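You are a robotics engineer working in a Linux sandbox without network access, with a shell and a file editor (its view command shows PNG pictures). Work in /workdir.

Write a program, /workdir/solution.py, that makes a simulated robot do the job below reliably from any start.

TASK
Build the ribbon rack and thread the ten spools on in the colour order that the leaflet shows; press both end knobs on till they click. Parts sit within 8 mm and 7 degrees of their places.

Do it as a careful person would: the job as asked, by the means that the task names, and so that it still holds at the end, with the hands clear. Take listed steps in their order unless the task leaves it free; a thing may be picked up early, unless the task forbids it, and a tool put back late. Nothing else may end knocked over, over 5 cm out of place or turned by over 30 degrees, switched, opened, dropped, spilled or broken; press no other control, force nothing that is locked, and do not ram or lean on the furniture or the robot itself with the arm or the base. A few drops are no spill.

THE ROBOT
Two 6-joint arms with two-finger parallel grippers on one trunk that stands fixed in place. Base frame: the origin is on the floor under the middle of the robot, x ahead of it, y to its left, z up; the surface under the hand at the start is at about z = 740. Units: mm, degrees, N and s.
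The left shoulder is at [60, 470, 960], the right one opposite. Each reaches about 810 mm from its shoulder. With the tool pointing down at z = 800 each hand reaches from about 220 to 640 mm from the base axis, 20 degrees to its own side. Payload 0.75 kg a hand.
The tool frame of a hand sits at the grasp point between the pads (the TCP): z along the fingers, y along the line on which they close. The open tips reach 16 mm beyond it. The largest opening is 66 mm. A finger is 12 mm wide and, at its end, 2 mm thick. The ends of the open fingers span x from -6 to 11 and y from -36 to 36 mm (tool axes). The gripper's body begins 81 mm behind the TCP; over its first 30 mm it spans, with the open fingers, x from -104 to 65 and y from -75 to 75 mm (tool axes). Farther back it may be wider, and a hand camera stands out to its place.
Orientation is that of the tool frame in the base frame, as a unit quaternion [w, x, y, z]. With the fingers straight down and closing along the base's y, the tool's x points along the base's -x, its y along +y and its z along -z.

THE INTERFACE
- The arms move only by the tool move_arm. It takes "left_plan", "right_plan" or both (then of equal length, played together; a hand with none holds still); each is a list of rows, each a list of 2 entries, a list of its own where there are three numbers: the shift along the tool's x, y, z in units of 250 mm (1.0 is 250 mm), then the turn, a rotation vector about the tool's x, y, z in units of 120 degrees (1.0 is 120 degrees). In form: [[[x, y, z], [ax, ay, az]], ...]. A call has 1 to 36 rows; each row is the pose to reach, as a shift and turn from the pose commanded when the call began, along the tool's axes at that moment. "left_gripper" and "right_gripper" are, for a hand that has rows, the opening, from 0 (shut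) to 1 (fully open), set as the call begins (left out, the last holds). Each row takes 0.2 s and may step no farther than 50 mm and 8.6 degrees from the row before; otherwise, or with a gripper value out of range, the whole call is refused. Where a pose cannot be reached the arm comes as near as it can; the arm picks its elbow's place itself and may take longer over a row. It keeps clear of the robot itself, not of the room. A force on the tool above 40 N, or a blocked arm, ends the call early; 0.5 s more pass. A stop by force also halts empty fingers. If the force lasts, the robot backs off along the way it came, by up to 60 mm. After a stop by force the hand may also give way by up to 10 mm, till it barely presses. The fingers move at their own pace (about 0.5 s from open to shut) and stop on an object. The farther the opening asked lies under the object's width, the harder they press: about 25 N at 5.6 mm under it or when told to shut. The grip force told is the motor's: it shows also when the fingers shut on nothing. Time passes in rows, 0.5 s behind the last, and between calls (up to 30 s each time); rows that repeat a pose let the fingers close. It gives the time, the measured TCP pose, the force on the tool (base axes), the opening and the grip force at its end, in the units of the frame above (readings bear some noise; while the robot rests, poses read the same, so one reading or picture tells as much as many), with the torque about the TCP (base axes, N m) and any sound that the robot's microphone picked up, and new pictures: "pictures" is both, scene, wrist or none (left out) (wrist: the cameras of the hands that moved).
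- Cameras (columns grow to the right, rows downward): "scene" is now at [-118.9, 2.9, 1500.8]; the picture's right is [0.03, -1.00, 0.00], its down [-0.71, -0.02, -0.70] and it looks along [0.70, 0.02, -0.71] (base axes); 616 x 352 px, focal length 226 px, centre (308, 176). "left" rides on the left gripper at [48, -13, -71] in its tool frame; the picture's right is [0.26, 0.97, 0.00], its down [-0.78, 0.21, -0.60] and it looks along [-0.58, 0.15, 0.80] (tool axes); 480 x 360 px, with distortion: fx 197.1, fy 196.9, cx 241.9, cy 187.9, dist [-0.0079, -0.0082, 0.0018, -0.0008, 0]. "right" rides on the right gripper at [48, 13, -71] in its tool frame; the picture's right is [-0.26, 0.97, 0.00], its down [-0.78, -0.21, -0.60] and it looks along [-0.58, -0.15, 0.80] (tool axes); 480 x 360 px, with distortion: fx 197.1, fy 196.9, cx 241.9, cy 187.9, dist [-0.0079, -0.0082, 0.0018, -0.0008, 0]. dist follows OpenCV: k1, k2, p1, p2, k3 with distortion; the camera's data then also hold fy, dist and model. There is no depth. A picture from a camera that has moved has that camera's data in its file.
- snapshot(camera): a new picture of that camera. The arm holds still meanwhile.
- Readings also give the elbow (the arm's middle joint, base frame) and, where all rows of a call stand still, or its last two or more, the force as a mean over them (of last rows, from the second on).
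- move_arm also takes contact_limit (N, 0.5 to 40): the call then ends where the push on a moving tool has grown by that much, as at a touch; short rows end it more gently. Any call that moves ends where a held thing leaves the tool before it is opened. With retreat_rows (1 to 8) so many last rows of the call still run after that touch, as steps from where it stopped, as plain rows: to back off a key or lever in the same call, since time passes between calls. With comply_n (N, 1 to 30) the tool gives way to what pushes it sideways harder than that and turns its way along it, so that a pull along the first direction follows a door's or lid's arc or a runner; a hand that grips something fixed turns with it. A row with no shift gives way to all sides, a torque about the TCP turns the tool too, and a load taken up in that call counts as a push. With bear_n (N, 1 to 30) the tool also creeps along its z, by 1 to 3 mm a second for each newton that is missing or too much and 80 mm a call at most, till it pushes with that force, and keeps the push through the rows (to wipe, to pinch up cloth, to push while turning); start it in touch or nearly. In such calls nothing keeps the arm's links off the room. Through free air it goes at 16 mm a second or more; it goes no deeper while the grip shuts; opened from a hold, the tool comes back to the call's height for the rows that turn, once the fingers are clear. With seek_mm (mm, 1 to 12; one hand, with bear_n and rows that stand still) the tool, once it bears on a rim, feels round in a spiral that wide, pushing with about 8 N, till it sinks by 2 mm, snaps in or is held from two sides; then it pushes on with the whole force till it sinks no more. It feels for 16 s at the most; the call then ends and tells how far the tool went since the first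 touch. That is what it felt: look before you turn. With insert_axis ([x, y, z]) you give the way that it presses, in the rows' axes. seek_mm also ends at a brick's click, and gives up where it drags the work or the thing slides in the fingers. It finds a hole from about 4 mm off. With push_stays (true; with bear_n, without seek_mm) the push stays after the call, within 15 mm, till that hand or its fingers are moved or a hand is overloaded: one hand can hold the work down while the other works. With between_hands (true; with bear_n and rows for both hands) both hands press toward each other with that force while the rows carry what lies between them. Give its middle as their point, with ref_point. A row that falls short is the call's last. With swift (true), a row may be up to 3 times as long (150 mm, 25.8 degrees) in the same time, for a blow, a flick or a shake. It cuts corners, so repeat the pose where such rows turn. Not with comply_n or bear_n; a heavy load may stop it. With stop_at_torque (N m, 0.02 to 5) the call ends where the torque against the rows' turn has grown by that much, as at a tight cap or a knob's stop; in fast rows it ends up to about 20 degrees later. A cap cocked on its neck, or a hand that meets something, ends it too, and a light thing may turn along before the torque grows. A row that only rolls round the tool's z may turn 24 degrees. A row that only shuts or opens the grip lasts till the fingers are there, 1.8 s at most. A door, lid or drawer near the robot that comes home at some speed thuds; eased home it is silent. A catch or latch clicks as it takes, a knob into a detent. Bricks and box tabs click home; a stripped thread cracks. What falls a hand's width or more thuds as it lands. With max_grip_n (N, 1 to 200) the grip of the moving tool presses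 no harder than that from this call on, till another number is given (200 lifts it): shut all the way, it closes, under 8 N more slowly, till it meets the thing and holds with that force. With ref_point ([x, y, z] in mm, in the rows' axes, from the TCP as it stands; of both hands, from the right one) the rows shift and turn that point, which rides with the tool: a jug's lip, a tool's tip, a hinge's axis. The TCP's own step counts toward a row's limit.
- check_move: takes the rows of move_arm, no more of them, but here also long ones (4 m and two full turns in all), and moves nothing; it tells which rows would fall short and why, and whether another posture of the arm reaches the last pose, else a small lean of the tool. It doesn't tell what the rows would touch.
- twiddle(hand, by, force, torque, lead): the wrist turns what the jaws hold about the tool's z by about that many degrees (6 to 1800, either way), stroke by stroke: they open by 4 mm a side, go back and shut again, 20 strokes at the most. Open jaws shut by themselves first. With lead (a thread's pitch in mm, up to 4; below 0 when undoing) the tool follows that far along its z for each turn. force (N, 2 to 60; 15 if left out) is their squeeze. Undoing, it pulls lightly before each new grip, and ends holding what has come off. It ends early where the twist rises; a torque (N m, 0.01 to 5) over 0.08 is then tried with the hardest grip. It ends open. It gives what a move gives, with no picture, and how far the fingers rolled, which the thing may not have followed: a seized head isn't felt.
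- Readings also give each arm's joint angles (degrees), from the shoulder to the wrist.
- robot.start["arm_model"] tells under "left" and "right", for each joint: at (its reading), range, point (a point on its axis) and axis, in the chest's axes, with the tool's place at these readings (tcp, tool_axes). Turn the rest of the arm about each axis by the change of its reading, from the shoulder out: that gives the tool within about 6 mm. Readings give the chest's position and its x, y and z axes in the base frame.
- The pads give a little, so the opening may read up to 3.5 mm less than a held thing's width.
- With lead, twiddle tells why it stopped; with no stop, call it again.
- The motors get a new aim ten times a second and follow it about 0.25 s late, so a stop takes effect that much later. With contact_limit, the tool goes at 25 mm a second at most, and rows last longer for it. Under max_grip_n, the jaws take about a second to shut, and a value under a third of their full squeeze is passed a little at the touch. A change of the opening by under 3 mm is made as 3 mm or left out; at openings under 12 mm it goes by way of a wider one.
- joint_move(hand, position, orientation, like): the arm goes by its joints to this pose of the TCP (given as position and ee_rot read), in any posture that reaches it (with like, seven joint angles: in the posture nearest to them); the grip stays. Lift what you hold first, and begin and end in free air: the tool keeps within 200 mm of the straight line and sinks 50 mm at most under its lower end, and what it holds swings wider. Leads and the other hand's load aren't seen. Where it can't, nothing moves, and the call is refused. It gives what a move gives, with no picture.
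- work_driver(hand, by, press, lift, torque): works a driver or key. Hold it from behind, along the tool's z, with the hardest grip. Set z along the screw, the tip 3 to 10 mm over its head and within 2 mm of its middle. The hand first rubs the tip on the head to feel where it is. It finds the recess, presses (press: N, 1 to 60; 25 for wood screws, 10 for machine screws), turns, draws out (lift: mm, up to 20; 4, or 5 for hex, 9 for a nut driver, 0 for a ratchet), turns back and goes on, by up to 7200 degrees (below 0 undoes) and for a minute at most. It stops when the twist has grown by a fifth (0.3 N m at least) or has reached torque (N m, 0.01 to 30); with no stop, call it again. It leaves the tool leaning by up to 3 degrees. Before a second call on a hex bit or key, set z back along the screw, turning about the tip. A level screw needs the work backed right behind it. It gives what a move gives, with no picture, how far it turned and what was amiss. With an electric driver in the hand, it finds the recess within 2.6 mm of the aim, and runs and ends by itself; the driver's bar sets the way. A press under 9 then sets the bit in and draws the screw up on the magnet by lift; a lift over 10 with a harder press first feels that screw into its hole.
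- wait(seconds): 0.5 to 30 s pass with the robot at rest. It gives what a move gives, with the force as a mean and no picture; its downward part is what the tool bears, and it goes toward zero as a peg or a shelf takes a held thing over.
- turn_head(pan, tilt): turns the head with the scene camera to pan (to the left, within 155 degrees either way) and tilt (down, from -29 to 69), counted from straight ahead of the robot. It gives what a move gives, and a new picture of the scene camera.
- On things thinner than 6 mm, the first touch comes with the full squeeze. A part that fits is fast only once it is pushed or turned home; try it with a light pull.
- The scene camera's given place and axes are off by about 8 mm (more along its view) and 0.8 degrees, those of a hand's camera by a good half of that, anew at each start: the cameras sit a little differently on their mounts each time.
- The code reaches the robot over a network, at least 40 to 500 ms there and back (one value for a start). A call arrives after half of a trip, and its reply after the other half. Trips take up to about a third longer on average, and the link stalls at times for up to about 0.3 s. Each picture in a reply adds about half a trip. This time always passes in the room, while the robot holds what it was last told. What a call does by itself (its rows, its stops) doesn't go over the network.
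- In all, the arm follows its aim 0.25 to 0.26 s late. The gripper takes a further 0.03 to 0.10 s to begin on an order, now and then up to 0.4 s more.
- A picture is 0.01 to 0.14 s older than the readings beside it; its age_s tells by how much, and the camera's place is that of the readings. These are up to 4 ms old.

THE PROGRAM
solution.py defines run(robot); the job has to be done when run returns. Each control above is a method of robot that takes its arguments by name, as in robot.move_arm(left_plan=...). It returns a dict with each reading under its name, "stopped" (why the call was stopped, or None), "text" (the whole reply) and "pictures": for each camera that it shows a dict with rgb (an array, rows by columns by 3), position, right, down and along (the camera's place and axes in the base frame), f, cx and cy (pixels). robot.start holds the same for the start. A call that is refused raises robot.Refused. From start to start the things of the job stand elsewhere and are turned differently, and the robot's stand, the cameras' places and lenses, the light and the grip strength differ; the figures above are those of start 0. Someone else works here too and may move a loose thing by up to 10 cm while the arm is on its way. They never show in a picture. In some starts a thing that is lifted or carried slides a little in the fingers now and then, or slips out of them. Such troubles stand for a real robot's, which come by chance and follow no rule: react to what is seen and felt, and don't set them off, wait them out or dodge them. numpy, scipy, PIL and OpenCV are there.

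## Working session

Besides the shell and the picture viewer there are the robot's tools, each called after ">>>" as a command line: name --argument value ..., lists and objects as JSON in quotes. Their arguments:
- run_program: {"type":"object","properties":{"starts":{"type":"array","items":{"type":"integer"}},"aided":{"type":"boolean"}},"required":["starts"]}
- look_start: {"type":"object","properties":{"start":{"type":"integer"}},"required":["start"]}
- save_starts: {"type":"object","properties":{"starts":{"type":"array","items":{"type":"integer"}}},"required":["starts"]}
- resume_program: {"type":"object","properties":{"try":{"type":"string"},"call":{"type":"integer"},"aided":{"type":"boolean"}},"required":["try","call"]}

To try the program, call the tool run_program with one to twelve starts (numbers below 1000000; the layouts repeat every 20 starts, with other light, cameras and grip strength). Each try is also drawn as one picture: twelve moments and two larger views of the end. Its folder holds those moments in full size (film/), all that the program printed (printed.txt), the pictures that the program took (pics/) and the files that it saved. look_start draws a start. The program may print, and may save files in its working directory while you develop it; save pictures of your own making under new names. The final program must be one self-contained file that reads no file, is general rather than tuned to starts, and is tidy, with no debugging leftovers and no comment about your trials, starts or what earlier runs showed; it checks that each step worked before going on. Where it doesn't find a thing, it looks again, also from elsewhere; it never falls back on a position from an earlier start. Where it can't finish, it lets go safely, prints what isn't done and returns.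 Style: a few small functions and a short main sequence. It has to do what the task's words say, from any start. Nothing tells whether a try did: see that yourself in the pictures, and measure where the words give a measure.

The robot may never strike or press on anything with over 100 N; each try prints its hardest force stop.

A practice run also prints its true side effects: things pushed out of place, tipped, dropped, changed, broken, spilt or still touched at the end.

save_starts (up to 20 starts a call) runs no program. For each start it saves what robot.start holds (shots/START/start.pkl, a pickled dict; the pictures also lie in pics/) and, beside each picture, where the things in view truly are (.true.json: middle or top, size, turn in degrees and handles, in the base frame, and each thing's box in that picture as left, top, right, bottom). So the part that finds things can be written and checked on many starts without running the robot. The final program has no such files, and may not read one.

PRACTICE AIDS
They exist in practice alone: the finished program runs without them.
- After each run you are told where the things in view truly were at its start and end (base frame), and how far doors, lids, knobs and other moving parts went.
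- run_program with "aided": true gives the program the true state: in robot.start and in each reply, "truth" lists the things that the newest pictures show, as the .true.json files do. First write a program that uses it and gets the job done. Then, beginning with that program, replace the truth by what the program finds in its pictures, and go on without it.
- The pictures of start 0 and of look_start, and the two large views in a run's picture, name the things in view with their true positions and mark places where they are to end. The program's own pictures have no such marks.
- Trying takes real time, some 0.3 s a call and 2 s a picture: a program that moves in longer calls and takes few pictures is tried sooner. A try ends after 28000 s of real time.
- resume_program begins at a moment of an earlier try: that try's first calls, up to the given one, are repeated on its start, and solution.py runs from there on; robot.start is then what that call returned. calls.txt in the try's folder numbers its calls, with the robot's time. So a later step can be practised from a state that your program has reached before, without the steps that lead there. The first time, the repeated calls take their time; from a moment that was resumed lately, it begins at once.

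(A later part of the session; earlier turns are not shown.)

```bash
cd /workdir; ls; wc -l main.py src/*.py; du -sh runs
```

```text
__pycache__
armdata.pkl
ba.pkl
base0.py
base1017.pkl
build.sh
ck371_1017.pkl
crop.py
dev.py
dev_knob.py
dev_rods.py
dev_sq.py
devtools.py
e1.py
e2.py
e3.py
e4.py
e5.py
e6.py
e7.py
ed.py
fingers.pkl
fsets.pkl
full.py
m1.txt
m2.txt
main.py
mock.py
mode.txt
p1.py
p2.py
p3.py
p4.py
pics
playback.py
plot.py
pnp0.py
poses0.pkl
replay.py
rods.py
rp.py
runs
shots
show.sh
solution.py
src
src_036
src_045
src_047
start0
t1.py
t10.py
t11.py
t12.py
t13.py
t14.py
t15.py
t16.py
t17.py
t18.py
t19.py
t2.py
t2.txt
t20.py
t21.py
t22.py
t23.py
t3.py
t30.py
t31.py
t32.py
t33.py
t34.py
t35.py
t36.py
t37.py
t38.py
t39.py
t4.py
t40.py
t41.py
t42.py
t43.py
t44.py
t45.py
t5.py
t50.py
t51.py
t52.py
t53.py
t6.py
t60.py
t61.py
t62.py
t63.py
t64.py
t65.py
t66.py
t7.py
t70.py
t71.py
t72.py
t73.py
t74.py
t75.py
t76.py
t8.py
t9.py
tile.py
tints.py
view
vis0.py
  2121 main.py
   304 src/a_shapes.py
   113 src/b_belief.py
   354 src/c_vision.py
   252 src/d_arm.py
   114 src/e_parts.py
   269 src/f_bench.py
   227 src/g_handling.py
   378 src/h_fitting.py
   110 src/z_main.py
  4242 total
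1.7G	runs
```

```bash
cd /workdir; cat src/h_fitting.py
```

```text
# ---------------------------------------------------------------- leading parts in

def sideways(way):
    """Unit vectors across a way: a zero one first, then up, down and to both sides."""
    up = unit(np.cross(way, X)) * np.sign(np.cross(way, X) @ (0, .1, 1))
    return np.array([0 * up, up, -up, np.cross(way, up), np.cross(up, way)])


class Seat:
    """A part's place on another one and the straight way into it. `lead` is the part's leading point,
    which meets the way's mouth `depth` mm before the place and may be `play` mm off to go in.
    A part with wide holes may take one of several `leans` on its way. One with a `sag` is led
    a little high at the mouth, where it may lift a rod's tip, and then so many mm low."""

    def __init__(self, part, parent, place, way, lead, depth, play, leans=(0,), sag=0):
        self.part, self.parent, self.local = part, parent, pose(place)
        self.way, self.lead, self.depth, self.play, self.sag = way, lead * way, depth, play, sag
        self.stances = np.concatenate([turned(X, lean) @ part.symmetries for lean in leans])

    def pose(self, short=0.):
        return self.parent.pose @ self.local @ pose(-short * self.way)

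    def goals(self, end=0):
        """The part's stances before the mouth and `end` mm short of the place."""
        return [self.pose(short) @ self.stances for short in (self.depth + 20, end)]

    def stance(self):
        """The stance that the part is nearest to."""
        return self.stances[np.trace(inv(self.pose() @ self.stances) @ self.part.pose, axis1=1, axis2=2).argmax()]

    def aim(self, short):
        """Where the part is led to, to be so far short of its place."""
        rise = self.sag * np.interp(self.depth - self.error()[0], (2, 5), (.7, -1))
        return pose(rise * Z) @ self.pose(short) @ self.stance()

    def error(self):
        """How far the part's leading point is short of its place and to the side of its way, and the part's tilt."""
        T = inv(self.pose()) @ self.part.pose @ inv(self.stance())
        shift = (T @ (*self.lead, 1))[:3] - self.lead
        return -shift @ self.way, norm(np.cross(shift, self.way)), angle(T[:3, :3] @ self.way, self.way)

    def direction(self):
        return self.pose()[:3, :3] @ self.way

    def mouth(self):
        return (self.pose(self.depth) @ (*self.lead, 1))[:3]


def advance(arm, seat, end, shift=0 * X, look=False):
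    """Moves the held part along its way until it is `end` mm short of its seat. Tells whether it got there."""
    start = seat.error()[0]
    shorts = np.linspace(start, end, int(abs(start - end) / 4) + 2)[1:]
    path = arm.angles_for(np.array([tool_for(arm, pose(shift) @ seat.aim(short)) for short in shorts]))
    arm.follow(path, min(start, end) > seat.depth, look=look)
    return seat.error()[0] < end + 4


def feel(arm, seat):
    """Slides the held part around on the rim that it has met, ever wider. Returns the shift at which it sank in."""
    rim, across = seat.error()[0], sideways(seat.direction())[1::2]
    for k in range(7):
        shift = seat.play * (.35 + k / 10) * np.array([np.cos(1.25 * k), np.sin(1.25 * k)]) @ across
        advance(arm, seat, rim - 6, shift)
        if seat.error()[0] < rim - 3.3:
            return shift


def creep(arm, seat, end):
    """Moves the held part past the mouth of its way in short steps. Tells whether it got in."""
    shift, start = 0 * X, seat.depth + 5
    for short in np.linspace(start, end, round((start - end) / max(seat.play, 2.7)) + 1):
        if short < seat.error()[0] and not advance(arm, seat, short, shift):
            shift = feel(arm, seat)
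            if shift is None:
                return False
    return True


def enter(bench, seat, end):
    """Brings a part to the mouth of its way and leads it in, by an arm that can take it on until it is
    `end` mm short of its seat. After a miss it backs off and aims anew. Returns the arm."""
    lead_in = min(12, .6 * seat.depth)
    for _ in range(3):
        arm = bring(bench, seat.part, seat.goals(end))
        if seat.part is bench.upright:  # it hides the slot from the hand that holds it
            witness(bench, arm)
        for clear in (13, 8):
            advance(arm, seat, seat.depth + clear, look=True)
            bench.look(arm)
        entered = creep(arm, seat, seat.depth - lead_in)
        bench.touched()
        if entered:
            bench.belief.loosen(seat.part, SLIP / 4, axes=arm.tool.pose)
            bench.look(arm)
            if seat.error()[0] < seat.depth - lead_in / 2:
                return arm
        advance(arm, seat, seat.depth + 25, look=True)
        bench.look(arm)
        witness(bench, arm)
    raise Failure(f"the {seat.part.name} does not go in")


def feed(arm, start, stroke, mouth, step=11):
    """Moves the tool from a pose by a stroke, in short steps. Where it catches, it backs off and tries
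    again, tilted a little about the mouth of the way. Returns how much of the stroke is left."""
    way, distance = unit(stroke), norm(stroke)
    done = (arm.tool.pose - start)[:3, 3] @ way
    for side in np.vstack([1.2 * sideways(way), 2.6 * sideways(way)[1:]]):
        tilt = pose(mouth, np.cross(side, way)) @ pose(-mouth)
        gain = stride = 0
        while done < distance - 2.5 and gain >= stride / 2:
            stride = min(step, distance - done)
            arm.follow(arm.line(tilt @ pose((done + stride) * way) @ start, 4), free=False)
            gain = (arm.tool.pose - start)[:3, 3] @ way - done
            done += gain
        if done > distance - 4:
            break
        done -= 3
        arm.follow(arm.line(pose(done * way) @ start, 2), free=False)
    return distance - done


def insert(bench, arm, seat, end):
    """Leads the held part on along its way until it is `end` mm short of its seat."""
    short = seat.error()[0]
    feed(arm, tool_for(arm, seat.aim(short)), (short - end) * seat.direction(), seat.mouth())
    bench.touched()


def withdraw(bench, arm, seat, reason):
    """Takes the held part out of its way again."""
    bench.belief.loosen(seat.part, SLIP, axes=arm.tool.pose)
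    advance(arm, seat, seat.depth + 20, look=True)
    bench.look(arm)
    raise Failure(f"the {seat.part.name} {reason}")


def deposit(bench, arm, seat):
    """Eases off, and notes that the held part now rests in its way."""
    arm.relax()
    T = seat.pose(seat.error()[0])
    bench.belief.attach(seat.part, seat.parent)
    bench.belief.put(seat.part, T, spread(1, 1))


def borne(arm, slack):
    """Lowers the held part and tells whether it came to rest on something, within some slack."""
    start = arm.tool.pose
    arm.follow(arm.line(pose(-(slack + 10) * Z) @ start, 3), free=False)
    sunk = start[2, 3] - arm.tool.pose[2, 3]
    arm.follow(arm.line(pose(-slack / 2 * Z) @ start, 3), free=False)
    return sunk < slack + 6.5


# ---------------------------------------------------------------- pushing

@functools.cache
def pokes():
    """Tool poses in which the shut fingertips touch the origin from the side of +y, and their costs."""
    turns = np.array(list(itertools.product(range(0, 360, 10), (0, 15, 30, 40, 50, 60), range(0, 360, 30))))
    poses = turned(Y, turns[:, 0]) @ turned(X, 90 + turns[:, 1]) @ turned(Z, turns[:, 2])
    tips = np.array(list(itertools.product(FINGER[0][1], (-2, 2), [TIP])))
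    weights = np.exp(-placed(poses, tips)[..., 1])
    return poses @ pose(-weights @ tips / weights.sum(1, keepdims=True)), (turns[:, 1] / 60) ** 2


def poke_for(bench, arm, rod):
    """The tool's pose on a rod in which the shut fingertips best push its head home."""
    poses, cost = pokes()
    poses = pose(HEAD_LENGTH * Y) @ poses
    cost = cost + leaning_cost(rod.pose @ poses)
    for out, hover, opening in ((0, 0, 0), (-rod.sticking_out(), 0, 0), (15, 0, 0), (15, 45, OPEN)):
        good = np.isfinite(cost)
        tools = rod.pose @ pose(out * Y) @ poses[good] @ back(hover)
        cost[good] += bench.cost(arm, tools, opening, [arm.other.tool] + [rod] * (not hover))
    return poses[best(cost)]


@functools.cache
def clamps():
    """Tool poses in which the fingers hold a knob whose end is at the origin and faces +y, and their costs."""
    turns = np.array(list(itertools.product(range(0, 360, 5), range(0, 61, 5), (90, 270), (0, 3, 6))))
    poses = turned(Y, turns[:, 0]) @ turned(X, 90 + turns[:, 1]) @ turned(Z, turns[:, 2])
    shallow = turns[:, 3:]
    return pose((shallow / 2 - 9) * Y) @ poses @ back(TIP - 7 + shallow), (turns[:, 1] / 60) ** 2 + turns[:, 3] / 6


@contextlib.contextmanager
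def clamped(bench, arm, part, end):
    """Holds a knob, or a rod by its head, for a while. `end` is the pose of its outer face on the part."""
    holds, cost = clamps()
    tools, hover = part.pose @ end @ holds, 40
    stations = (tools, KNOB_WIDTH + SPARE), (tools @ back(hover), OPEN)
    cost = cost + leaning_cost(tools)
    few = np.argsort(cost + sum(strain(arm.angles_for(T)) for T, _ in stations))[:600]
    cost = cost[few] + sum(bench.cost(arm, T[few], opening, [arm.other.tool]) for T, opening in stations)
    hold = end @ holds[few[best(cost)]]
    inspect(bench, arm, part, hold @ back(hover))
    shut_on(bench, arm, part, hold, KNOB_WIDTH)
    try:
        yield
    finally:
        arm.relax()
        let_go(bench, arm, hover)
        bench.look(arm)


def squeeze(bench, way):
    """Both hands push toward each other in short, ever firmer pushes, until there is a click."""
    forces = np.minimum.outer((11, 16, 21, 26, 32, 32), (5, 14, 23, 32, 32, 23, 14, 5, 0))
    for left, right in zip(bench.left.pushes(-way, forces), bench.right.pushes(way, forces)):
        together({bench.left: left, bench.right: right})
        if bench.left.clicked:
            break


# ---------------------------------------------------------------- the steps of the leaflet

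def fit_upright(bench):
    seat = Seat(bench.upright, bench.base, SLOT_FLOOR * Z, -Z, 0, BASE_TOP - SLOT_FLOOR, 2)
    arm = enter(bench, seat, 0)
    insert(bench, arm, seat, 0)
    arm.press(6 * seat.direction(), bench.upright.middle())
    if seat.error()[0] > 4:
        withdraw(bench, arm, seat, "jams in the slot")
    deposit(bench, arm, seat)
    let_go(bench, arm)
    bench.confirm(bench.upright)
    if seat.error()[0] > 3 or seat.error()[2] > 3.5:
        raise Failure("the upright is not down in its slot")


def hang(bench, rod, out, doubt, front=-np.inf):
    """Notes that a rod has slid, with its spools, until its head is about `out` mm from the upright.
    Something may have pushed the spools back as far as `front`, counted along the rod from its tip."""
    way, rod.parent = max(out, 0) - rod.sticking_out(), rod.hole
    bench.belief.put(rod, rod.hole.pose @ pose((UPRIGHT_HALF + max(out, 0)) * Y), spread((.01, doubt, .01), .001))
    bench.belief.loosen(rod.hole, spread(0, (.15, 0, .2)))
    front += rod.local[1, 3] - ROD_LENGTH
    for k, spool in reversed(list(enumerate(spool for spool in rod.spools if spool.parent is rod.hole))):
        limit = -UPRIGHT_HALF - (k + .5) * SPOOL_WIDTH
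        y = min(max(spool.local[1, 3] + way, front + SPOOL_WIDTH / 2), limit)
        slide = 1.5 + min(doubt, limit - y) / 2
        bench.belief.put(spool, rod.hole.pose @ pose((0, y, -SPOOL_PLAY)), spread((.3, slide, .2), (2, .1, 2)))
        front = y + SPOOL_WIDTH / 2


def push_home(bench, rod):
    """Pushes a rod in until its head meets the upright. The rods slide freely, so this is done more than once."""
    arm = bench.left
    if arm.held:
        hand_over(bench, arm, [])
    bench.park(arm.other)
    bench.belief.loosen(rod, spread(3 * Y, 0))
    poke = poke_for(bench, arm, rod)
    near, clear = pose(4 * Y) @ poke, pose(15 * Y) @ poke
    inspect(bench, arm, rod, clear @ back(45))
    if rod.sticking_out() > 1:
        arm.send([arm.command] * 2, opening=0)
        bench.slide(arm, rod.pose @ clear)
        bench.slide(arm, rod.pose @ near, 4)
        arm.settle(2)
        start = rod.pose @ near
        hang(bench, rod, 0, 0)
        left = feed(arm, start, (rod.pose @ poke - start)[:3, 3], rod.along(-60))
        arm.press(-3 * rod.pose[:3, 1], rod.along(HEAD_LENGTH))
        arm.relax()
        hang(bench, rod, left - 2, 1.5)
        bench.touched()
        arm.follow(arm.line(rod.pose @ clear, 5), free=False)
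        bench.slide(arm, rod.pose @ clear @ back(45))
        arm.send([arm.command] * 2, opening=OPEN, look=True)
        bench.look(arm)
    if rod.sticking_out() > 3:
        raise Failure(f"the {rod.name} does not go all the way in")


def fit_rod(bench, rod):
    if not rod.rides_on(bench.upright):
        seat = Seat(rod, bench.upright, rod.hole.local[:3, 3] + UPRIGHT_HALF * Y, -Y, ROD_LENGTH, ROD_LENGTH, 2.7)
        arm = enter(bench, seat, 72)
        insert(bench, arm, seat, 72)
        if seat.error()[0] > ROD_LENGTH - 25:
            withdraw(bench, arm, seat, "catches in its hole")
        deposit(bench, arm, seat)
        let_go(bench, arm)
        bench.confirm(rod)
    push_home(bench, rod)


def threaded_depth(bench, arm, seat, rods):
    """Looks at some rods, since one that was missed has been pushed back.
    Returns how far the held part is on the rod that it is on the least."""
    for rod in rods:
        hang(bench, rod, rod.sticking_out() + 2, 7, seat.depth - seat.error()[0] - 4)
    if arm is bench.right:
        bench.view(bench.left, np.mean([rod.along(HEAD_LENGTH + 3) for rod in rods], axis=0), 200, [], 35)
        bench.park(bench.left)
    bench.look(arm)
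    lead = seat.part.pose @ inv(seat.stance()) @ (*seat.lead, 1)
    return min((inv(rod.pose) @ lead)[1] + ROD_LENGTH for rod in rods)


def thread(bench, seat, rods, slack, least=None):
    """Threads a part on the ends of rods and feels that they bear it. Where a `least` depth is given,
    that is checked in a picture too. Returns the arm, which is yet to let go."""
    arm, deep = enter(bench, seat, 0), min(seat.depth, 18)
    for depth in (deep, deep - 6):  # drawing back leaves behind a rod that was only pushed along
        advance(arm, seat, seat.depth - depth)
    if borne(arm, slack):
        insert(bench, arm, seat, 0)
        if seat.sag:
            arm.press(4 * seat.direction() - 1.5 * Z, seat.part.middle())
        if threaded_depth(bench, arm, seat, rods) > least if least else seat.depth - seat.error()[0] > 20:
            deposit(bench, arm, seat)
            return arm
    for rod in rods:
        hang(bench, rod, max(rod.sticking_out(), deep / 2), deep / 2)
    withdraw(bench, arm, seat, "missed the rod")


def fit_spool(bench, rod, spool):
    if spool.parent is not rod.hole:
        if rod.sticking_out() > 5:
            push_home(bench, rod)
        half = SPOOL_WIDTH / 2
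        deep, shallow = (Seat(spool, rod, (depth - half - ROD_LENGTH) * Y, Y, half, depth, 5) for depth in (40, 28))
        easy = any(placing_costs(bench, arm, spool, deep.goals()).min() < 2 for arm in bench.arms)
        arm = thread(bench, deep if easy else shallow, [rod], SPOOL_PLAY)
        bench.belief.attach(spool, rod.hole)
        hang(bench, rod, rod.sticking_out() + .7, 2)
        let_go(bench, arm)
    bench.confirm(spool)


def fit_tie(bench):
    if bench.tie.parent is not bench.upright:
        for rod in bench.rods:
            push_home(bench, rod)
        tips = placed(inv(bench.upright.pose), [rod.along(-ROD_LENGTH) for rod in bench.rods]).mean(0)
        depth = KNOB_BORE + 2 * TIE_HALF + 1
        seat = Seat(bench.tie, bench.upright, tips + (depth - TIE_HALF) * Y, Y, TIE_HALF, depth, 3.5, (0, -6, 6, -12, 12))
        arm = thread(bench, seat, bench.rods, 1.8, 11)
        bench.belief.put(bench.tie, pose(-1.8 * Z) @ bench.tie.pose, spread(1, 1.5))
        let_go(bench, arm)
    bench.confirm(bench.tie)


def fit_knob(bench, rod):
    """The knob is borne down on the rod as it goes on, which keeps the rod from sliding back."""
    knob, depth = rod.knob, KNOB_BORE + 1
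    if knob.parent is not rod:
        push_home(bench, rod)
        seat = Seat(knob, rod, (depth - KNOB_HALF - ROD_LENGTH) * Y, Y, KNOB_HALF, depth, 3.5, sag=2)
        bench.left.clicked = bench.right.clicked = False
        arm = thread(bench, seat, [rod], 1.5, 10)
        bench.belief.put(knob, pose(-Z) @ seat.pose(max(seat.error()[0], 2)), spread(1, 2))
        let_go(bench, arm)
    bench.confirm(knob)
    if not bench.left.clicked:
        press_knob(bench, rod, knob)
    if not bench.left.clicked:
        raise Failure(f"the {knob.name} did not click")
    push_home(bench, rod)


def press_knob(bench, rod, knob):
    """Holds the knob with one hand and the rod's head with the other, and presses them together."""
    bench.park(bench.left)
    with clamped(bench, bench.right, knob, pose(-KNOB_HALF * Y, 180 * Z)):
        hang(bench, rod, rod.sticking_out(), 2)
        with clamped(bench, bench.left, rod, pose(HEAD_LENGTH * Y)):
            squeeze(bench, rod.pose[:3, 1])
            hang(bench, rod, 2, 2)
            bench.belief.loosen(knob, spread(1, 2))
            bench.touched()
```

```bash
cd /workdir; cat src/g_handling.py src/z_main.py
```

```text
# ---------------------------------------------------------------- picking and handing over

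HANDOVER = 4  # what a handover costs beside a poor posture or a tight fit
SPARE = 16  # how much wider than a part the fingers are before they shut on it
STAGE = (380, 0, 920)  # a place in free air that both hands reach well


def leaning_cost(tools):
    return (angle(tools[..., :3, 2], -Z) / 70) ** 4


def askew(stances):
    """The cost of each stance of a part for leaning away from the first one."""
    return 150 * (1 - abs(stances[:, :3, 1] @ stances[0, :3, 1]))


def grip_costs(bench, arm, part, goals, spare, ignore):
    """The cost of each grip (columns) in each stance of a part (rows), over some goals.
    A goal is a pose in all its stances. At the last goal the hand also has to come or go."""
    tools = [stances[:, None] @ part.grips for stances in goals]
    cost = leaning_cost(tools[-1]) + askew(goals[-1])[:, None]
    for T, weight in [(T, 1 / len(tools)) for T in tools] + [(tools[-1] @ back(mm), .3) for mm in (HOVER / 2, HOVER)]:
        cost[cost > 8] = np.inf
        for width in np.unique(part.widths):
            good = np.isfinite(cost) & (part.widths == width)
            cost[good] += weight * bench.cost(arm, T[good], min(width + spare, OPEN), ignore)
    return cost


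def placing_costs(bench, arm, part, goals):
    """What each grip costs for bringing a part to some goals."""
    cost = grip_costs(bench, arm, part, goals, 10, [part, arm.other.tool]).min(0) if goals else np.inf
    return part.costs + np.minimum(cost, 3 * HANDOVER)


def second_grips(part, hold, width, costs):
    """The cost of each stance and grip while another hand has the part by `hold`."""
    cost = np.tile(np.where(costs < costs.min() + 3, costs, np.inf), (len(part.symmetries), 1))
    holds = part.symmetries[:, None] @ part.grips
    cost[angle(holds[..., :3, 2], hold[:3, 2]) < 60] = np.inf
    first = [Frame("hand", None, hold, hand_shapes(round(opening))) for opening in (width, width + 10)]
    for mm, own in itertools.product((0, 20), np.unique(part.widths)):
        good = np.isfinite(cost) & (part.widths == own)
        for opening, hand in ((min(own + SPARE, OPEN), first[0]), (own, first[1])):
            cost[good] += crowding(clearance([hand], holds[good] @ back(mm), hand_points(round(opening))) - 4) / 2
    return cost


def choose(bench, part, goals, spare):
    """The hand, its pose on the part and the part's width there that best suit picking and placing."""
    placing = {arm: placing_costs(bench, arm, part, goals) for arm in bench.arms}
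    options, stances = [], part.pose @ part.symmetries
    for arm in bench.arms:
        take = grip_costs(bench, arm, part, [pose(40 * Z) @ stances, stances], spare, [arm.other.tool])
        for width in np.unique(part.widths):  # the fingers must not catch on the kit's rails as they shut
            good = np.isfinite(take) & (part.widths == width)
            room = clearance([bench.rails], (stances[:, None] @ part.grips)[good], hand_points(round(width)), 3)
            take[good] += np.where(room < 2.5, np.inf, 0)
        holds = part.symmetries[take.argmin(0)] @ part.grips
        options += zip(take.min(0) + placing[arm], take.min(0) + part.costs, itertools.repeat(arm), holds, part.widths)
    totals, takes = np.transpose([option[:2] for option in options])
    for k in np.argsort(takes)[:16]:
        arm, hold, width = options[k][2:]
        if takes[k] + HANDOVER + placing[arm.other].min() < totals.min():
            totals[k] = min(totals[k], takes[k] + HANDOVER + second_grips(part, hold, width, placing[arm.other]).min())
    return options[best(totals)][2:]


def inspect(bench, arm, part, hover):
    """Takes the open hand to a pose near a part, and makes sure of the part from there."""
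    bench.travel(arm, arm.angles_for(part.pose @ hover), opening=OPEN, look=True)
    if not bench.confirm(part):
        bench.travel(arm, arm.angles_for(part.pose @ hover))


def shut_on(bench, arm, part, hold, width, spare=SPARE):
    """Shuts the fingers on a part, coming from the place above its grip."""
    bench.slide(arm, part.pose @ hold @ back(22), opening=width + spare, look=True)
    bench.look(arm)
    bench.slide(arm, part.pose @ hold @ back(4), 10)
    arm.settle(2)
    bench.slide(arm, part.pose @ hold, 5)
    arm.settle(1.3)
    arm.send([arm.command] * 3, opening=0)
    if not arm.holds(width):
        arm.send([arm.command] * 3, opening=width + spare)
        bench.belief.loosen(part, spread(3, 5))
        part.costs = part.costs + RANDOM.uniform(0, 1, len(part.costs))  # so that other grips get their turn
        raise Failure(f"the fingers missed the {part.name}")
    arm.width = width


def grasp(bench, arm, part, hold, *widths):
    shut_on(bench, arm, part, hold, *widths)
    bench.belief.attach(part, arm.tool)
    part.local = pose(-(part.local @ hold)[1, 3] * Y) @ part.local  # the fingers centre it
    bench.belief.loosen(part, spread((.7, 1, .7), (.8, .7, .8)), axes=arm.tool.pose)
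    arm.held = part


def let_go(bench, arm, hover=HOVER):
    """Opens the fingers and draws the hand back."""
    arm.held = None
    arm.send([arm.command] * 2, opening=arm.width + 14)
    bench.slide(arm, arm.tool.pose @ back(hover), look=True)


def witness(bench, arm):
    """Lets the other hand look at the held part from the side, where a slip shows best.
    A rod is held up between the arms for that, since its tilt takes a close view."""
    if arm.held in bench.rods:
        bench.travel(arm, arm.angles_for(pose(STAGE, -45 * np.sign(arm.origin[1, 3]) * X) @ DOWN))
    bench.belief.loosen(arm.held, SLIP, axes=arm.tool.pose)
    edgewise = (arm.tool.pose @ ROLLS[::2])[:, :3, 0]
    bench.view(arm.other, arm.held.middle(), 190, list(edgewise), 25, arm.held)
    bench.park(arm.other)


def pick(bench, part, goals):
    for arm in bench.arms:
        if arm.held:
            put_down(bench, arm)
    try:
        spare = SPARE
        arm, hold, width = choose(bench, part, goals, spare)
    except Failure:
        spare = SPARE / 2
        arm, hold, width = choose(bench, part, goals, spare)
    bench.park(arm.other)
    inspect(bench, arm, part, hold @ back(HOVER))
    grasp(bench, arm, part, hold, width, spare)
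    bench.slide(arm, pose(45 * Z) @ arm.tool.pose, 10, look=True)
    bench.look(arm)
    if part in bench.rods:
        witness(bench, arm)
    return arm


def meeting(bench, giver, holds, costs):
    """The pose of the held part at which the other hand best takes it, and which of some holds it uses."""
    taker, part = giver.other, giver.held
    places = np.array(list(itertools.product((300, 370, 440), (-60, 0, 60), (900, 950))))
    poses = pose(np.resize(places, (5400, 3)), Rotation.random(5400, random_state=0).as_rotvec(degrees=True))
    tools = {giver: poses @ inv(part.local) + 0 * holds[:, None], taker: poses @ holds[:, None]}
    stations = [(arm, T @ back(mm)) for arm, T in tools.items() for mm in (0, HOVER)]
    cost = costs[:, None] + sum(strain(arm.angles_for(T)) + leaning_cost(T) / 8 for arm, T in stations) / 2
    few = np.unravel_index(np.argsort(cost, axis=None)[:200], cost.shape)
    k = best(cost[few] + sum(bench.cost(arm, T[few], OPEN, [part, arm.other.tool], 10) for arm, T in stations))
    return poses[few[1][k]], few[0][k]


def hand_over(bench, giver, goals):
    """Passes the held part to the other hand, by the grip that is best for bringing it to some goals."""
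    taker, part = giver.other, giver.held
    placing = placing_costs(bench, taker, part, goals)
    if goals and placing.min() >= 3 * HANDOVER:  # only the giver can place it, so it has to come back
        first = placing_costs(bench, giver, part, goals)
        placing = part.costs / 3 + [second_grips(part, *grip, first).min() for grip in zip(part.grips, part.widths)]
    cost = second_grips(part, inv(part.local), giver.width, placing)
    stances, grips = np.unravel_index(np.argsort(cost, axis=None)[:12], cost.shape)
    holds = part.symmetries[stances] @ part.grips[grips]
    T, k = meeting(bench, giver, holds, cost[stances, grips])
    bench.park(taker)
    bench.travel(giver, giver.angles_for(tool_for(giver, T)), look=True)
    bench.look(giver)
    bench.travel(taker, taker.angles_for(part.pose @ holds[k] @ back(HOVER)), opening=OPEN, look=True)
    bench.look(taker)
    grasp(bench, taker, part, holds[k], part.widths[grips[k]])
    let_go(bench, giver)
    bench.belief.loosen(part, SLIP / 3, axes=taker.tool.pose)
    bench.park(giver)
    bench.look(taker)
    return taker


def tool_for(arm, T):
    """Where the tool has to be for its part to be at T."""
    return T @ inv(arm.held.local)


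def stance_costs(bench, arm, goals):
    """What it costs to bring the held part to some goals, in each of their stances."""
    tools = [tool_for(arm, stances) for stances in goals]
    cost = sum(bench.cost(arm, T, arm.width + 7, [arm.other.tool]) for T in tools) / len(tools)
    cost += .3 * bench.cost(arm, tools[-1] @ back(HOVER), arm.width + 10, [arm.other.tool])
    return cost + leaning_cost(tools[-1]) + askew(goals[-1])


def bring(bench, part, goals):
    """Brings a part to the first of some goals, in a hand that can take it on through the others."""
    arm = next((arm for arm in bench.arms if arm.held is part), None) or pick(bench, part, goals)
    cost = stance_costs(bench, arm, goals)
    for _ in range(2):
        if cost.min() > HANDOVER and cost.min() > HANDOVER + placing_costs(bench, arm.other, part, goals).min():
            arm = hand_over(bench, arm, goals)
            cost = stance_costs(bench, arm, goals)
    bench.park(arm.other)
    bench.travel(arm, arm.angles_for(tool_for(arm, goals[0][best(cost)])), look=True)
    bench.look(arm)
    return arm


def put_down(bench, arm):
    """Lays the held part on a free spot of the mat."""
    part = arm.held
    stances = np.concatenate([pose(turn=rest) @ part.symmetries for rest in part.rests])
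    stances = stances[np.argsort(leaning_cost(tool_for(arm, stances)))[:4]]
    corners = placed(stances, part.corners)
    stances = pose(-np.c_[corners.mean(1)[:, :2], corners[..., 2].min(1)]) @ stances
    count = 1000
    drops = RANDOM.choice((3, 8, 14), count)
    spots = np.transpose([RANDOM.uniform(low + 30, high - 30, count) for low, high in MAT] + [drops])
    poses = bench.kit.pose @ pose(spots, np.outer(RANDOM.uniform(0, 360, count), Z)) @ np.resize(stances, (count, 4, 4))
    tools = tool_for(arm, poses)
    obstacles = bench.obstacles(arm, [bench.kit])[1:] + [bench.rails]
    cost = drops / 3 + leaning_cost(tools) + bench.cost(arm, tools, arm.width + 14)
    cost += 2 * crowding(clearance(obstacles, pose(np.outer(2 - drops, Z)) @ poses, part.skin[0]))
    T = tools[best(cost)]
    bench.travel(arm, arm.angles_for(pose(40 * Z) @ T))
    bench.slide(arm, pose(-2 * Z) @ T, 8)
    bench.belief.attach(part, bench.kit)
    bench.belief.loosen(part, spread(3, 4))
    let_go(bench, arm)
    if len(part.rests) > 1:  # it may have tipped over
        bench.lose(part)


# ---------------------------------------------------------------- the job

TROUBLES = Failure, ArithmeticError, LookupError, ValueError


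def survey(bench):
    """Finds the kit and calibrates both arms on it."""
    for arm in bench.arms:
        arm.synchronise()
        arm.follow(arm.glide([PARKED]))
    bench.find_kit()
    for arm, spots in ((bench.right, [(-90, -200), (-20, -270), (-100, -230)]),
                       (bench.left, [(-60, -20), (-90, 130), (30, 140), (-20, 170)])):
        bench.park(arm.other)
        bench.pictures, lines = [], []
        for spot in spots:
            fit = bench.view(arm, bench.at(*spot, 10), 310, lines, room=90)
        if bench.kit not in fit.present:
            raise Failure("the kit is not to be seen")


def look_over(bench):
    """Looks at the rack from two sides and makes sure of each part that does not show as it should."""
    middle, lines = (bench.base.pose @ (0, -60, 70, 1))[:3], []
    arm = bench.nearer(middle)
    bench.park(arm.other)
    fits = [bench.view(arm, middle, 260, lines, room=50) for _ in range(2)]
    for part in bench.parts:
        seen, missed = (any(part in parts for parts in sets) for sets in zip(*[(f.present, f.absent) for f in fits]))
        if part.rides_on(bench.base) and missed and not seen:
            bench.confirm(part)


def finish(bench):
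    for rod in bench.rods:
        push_home(bench, rod)
    look_over(bench)


def recover(bench, afresh):
    """After a failure: notes what has left the fingers, and takes both hands out of the way.
    To start afresh, a held part is laid down."""
    for arm in bench.arms:
        if arm.dropped:
            bench.belief.attach(arm.dropped, bench.kit)
            bench.lose(arm.dropped)
            arm.dropped = None
        arm.relax()
        bench.back_off(arm)
        if arm.held and afresh:
            put_down(bench, arm)
    bench.touched()


def leaflet(bench):
    """The steps in their order: each one's name, its function and that function's arguments."""
    far, near = bench.rods
    steps = [("kit found", survey), ("upright", fit_upright)] + [(rod.name, fit_rod, rod) for rod in bench.rods]
    steps += [(rod.spools[k].name, fit_spool, rod, rod.spools[k]) for k in range(len(far.spools)) for rod in (near, far)]
    steps += [("tie bar", fit_tie)] + [(rod.knob.name, fit_knob, rod) for rod in bench.rods]
    return steps + [("last check", finish)]


def still_open(bench):
    return [step for step in leaflet(bench) if step[0] not in bench.done]


def attempt(bench, failures):
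    """Does the first step that is open, after finding whatever has gone astray."""
    if failures:
        recover(bench, afresh=failures % 2 == 0)
    if "kit found" in bench.done:
        for arm in bench.arms:
            if arm.adrift:
                bench.park(arm)
        for part in bench.parts:
            if not part.shapes:
                bench.find(part)
        if failures % 2:
            look_over(bench)
    name, step, *arguments = still_open(bench)[0]
    step(bench, *arguments)
    bench.done.add(name)


def clear_hands(bench):
    for _ in range(3):
        try:
            recover(bench, afresh=True)
            for arm in bench.arms:
                bench.park(arm)
            return
        except TROUBLES as trouble:
            print(f"The hands are not clear yet: {trouble}.")


def run(robot):
    bench, in_a_row, in_all = Bench(robot), 0, 0
    while still_open(bench) and in_a_row < 8 and in_all < 30:
        try:
            attempt(bench, in_a_row)
            in_a_row = 0
        except TROUBLES as trouble:
            print(f"Trouble: {trouble}.")
            in_a_row, in_all = in_a_row + 1, in_all + 1
    clear_hands(bench)
    left = ", ".join(step[0] for step in still_open(bench))
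    print(f"Not done: {left}." if left else "The rack is built.")
```

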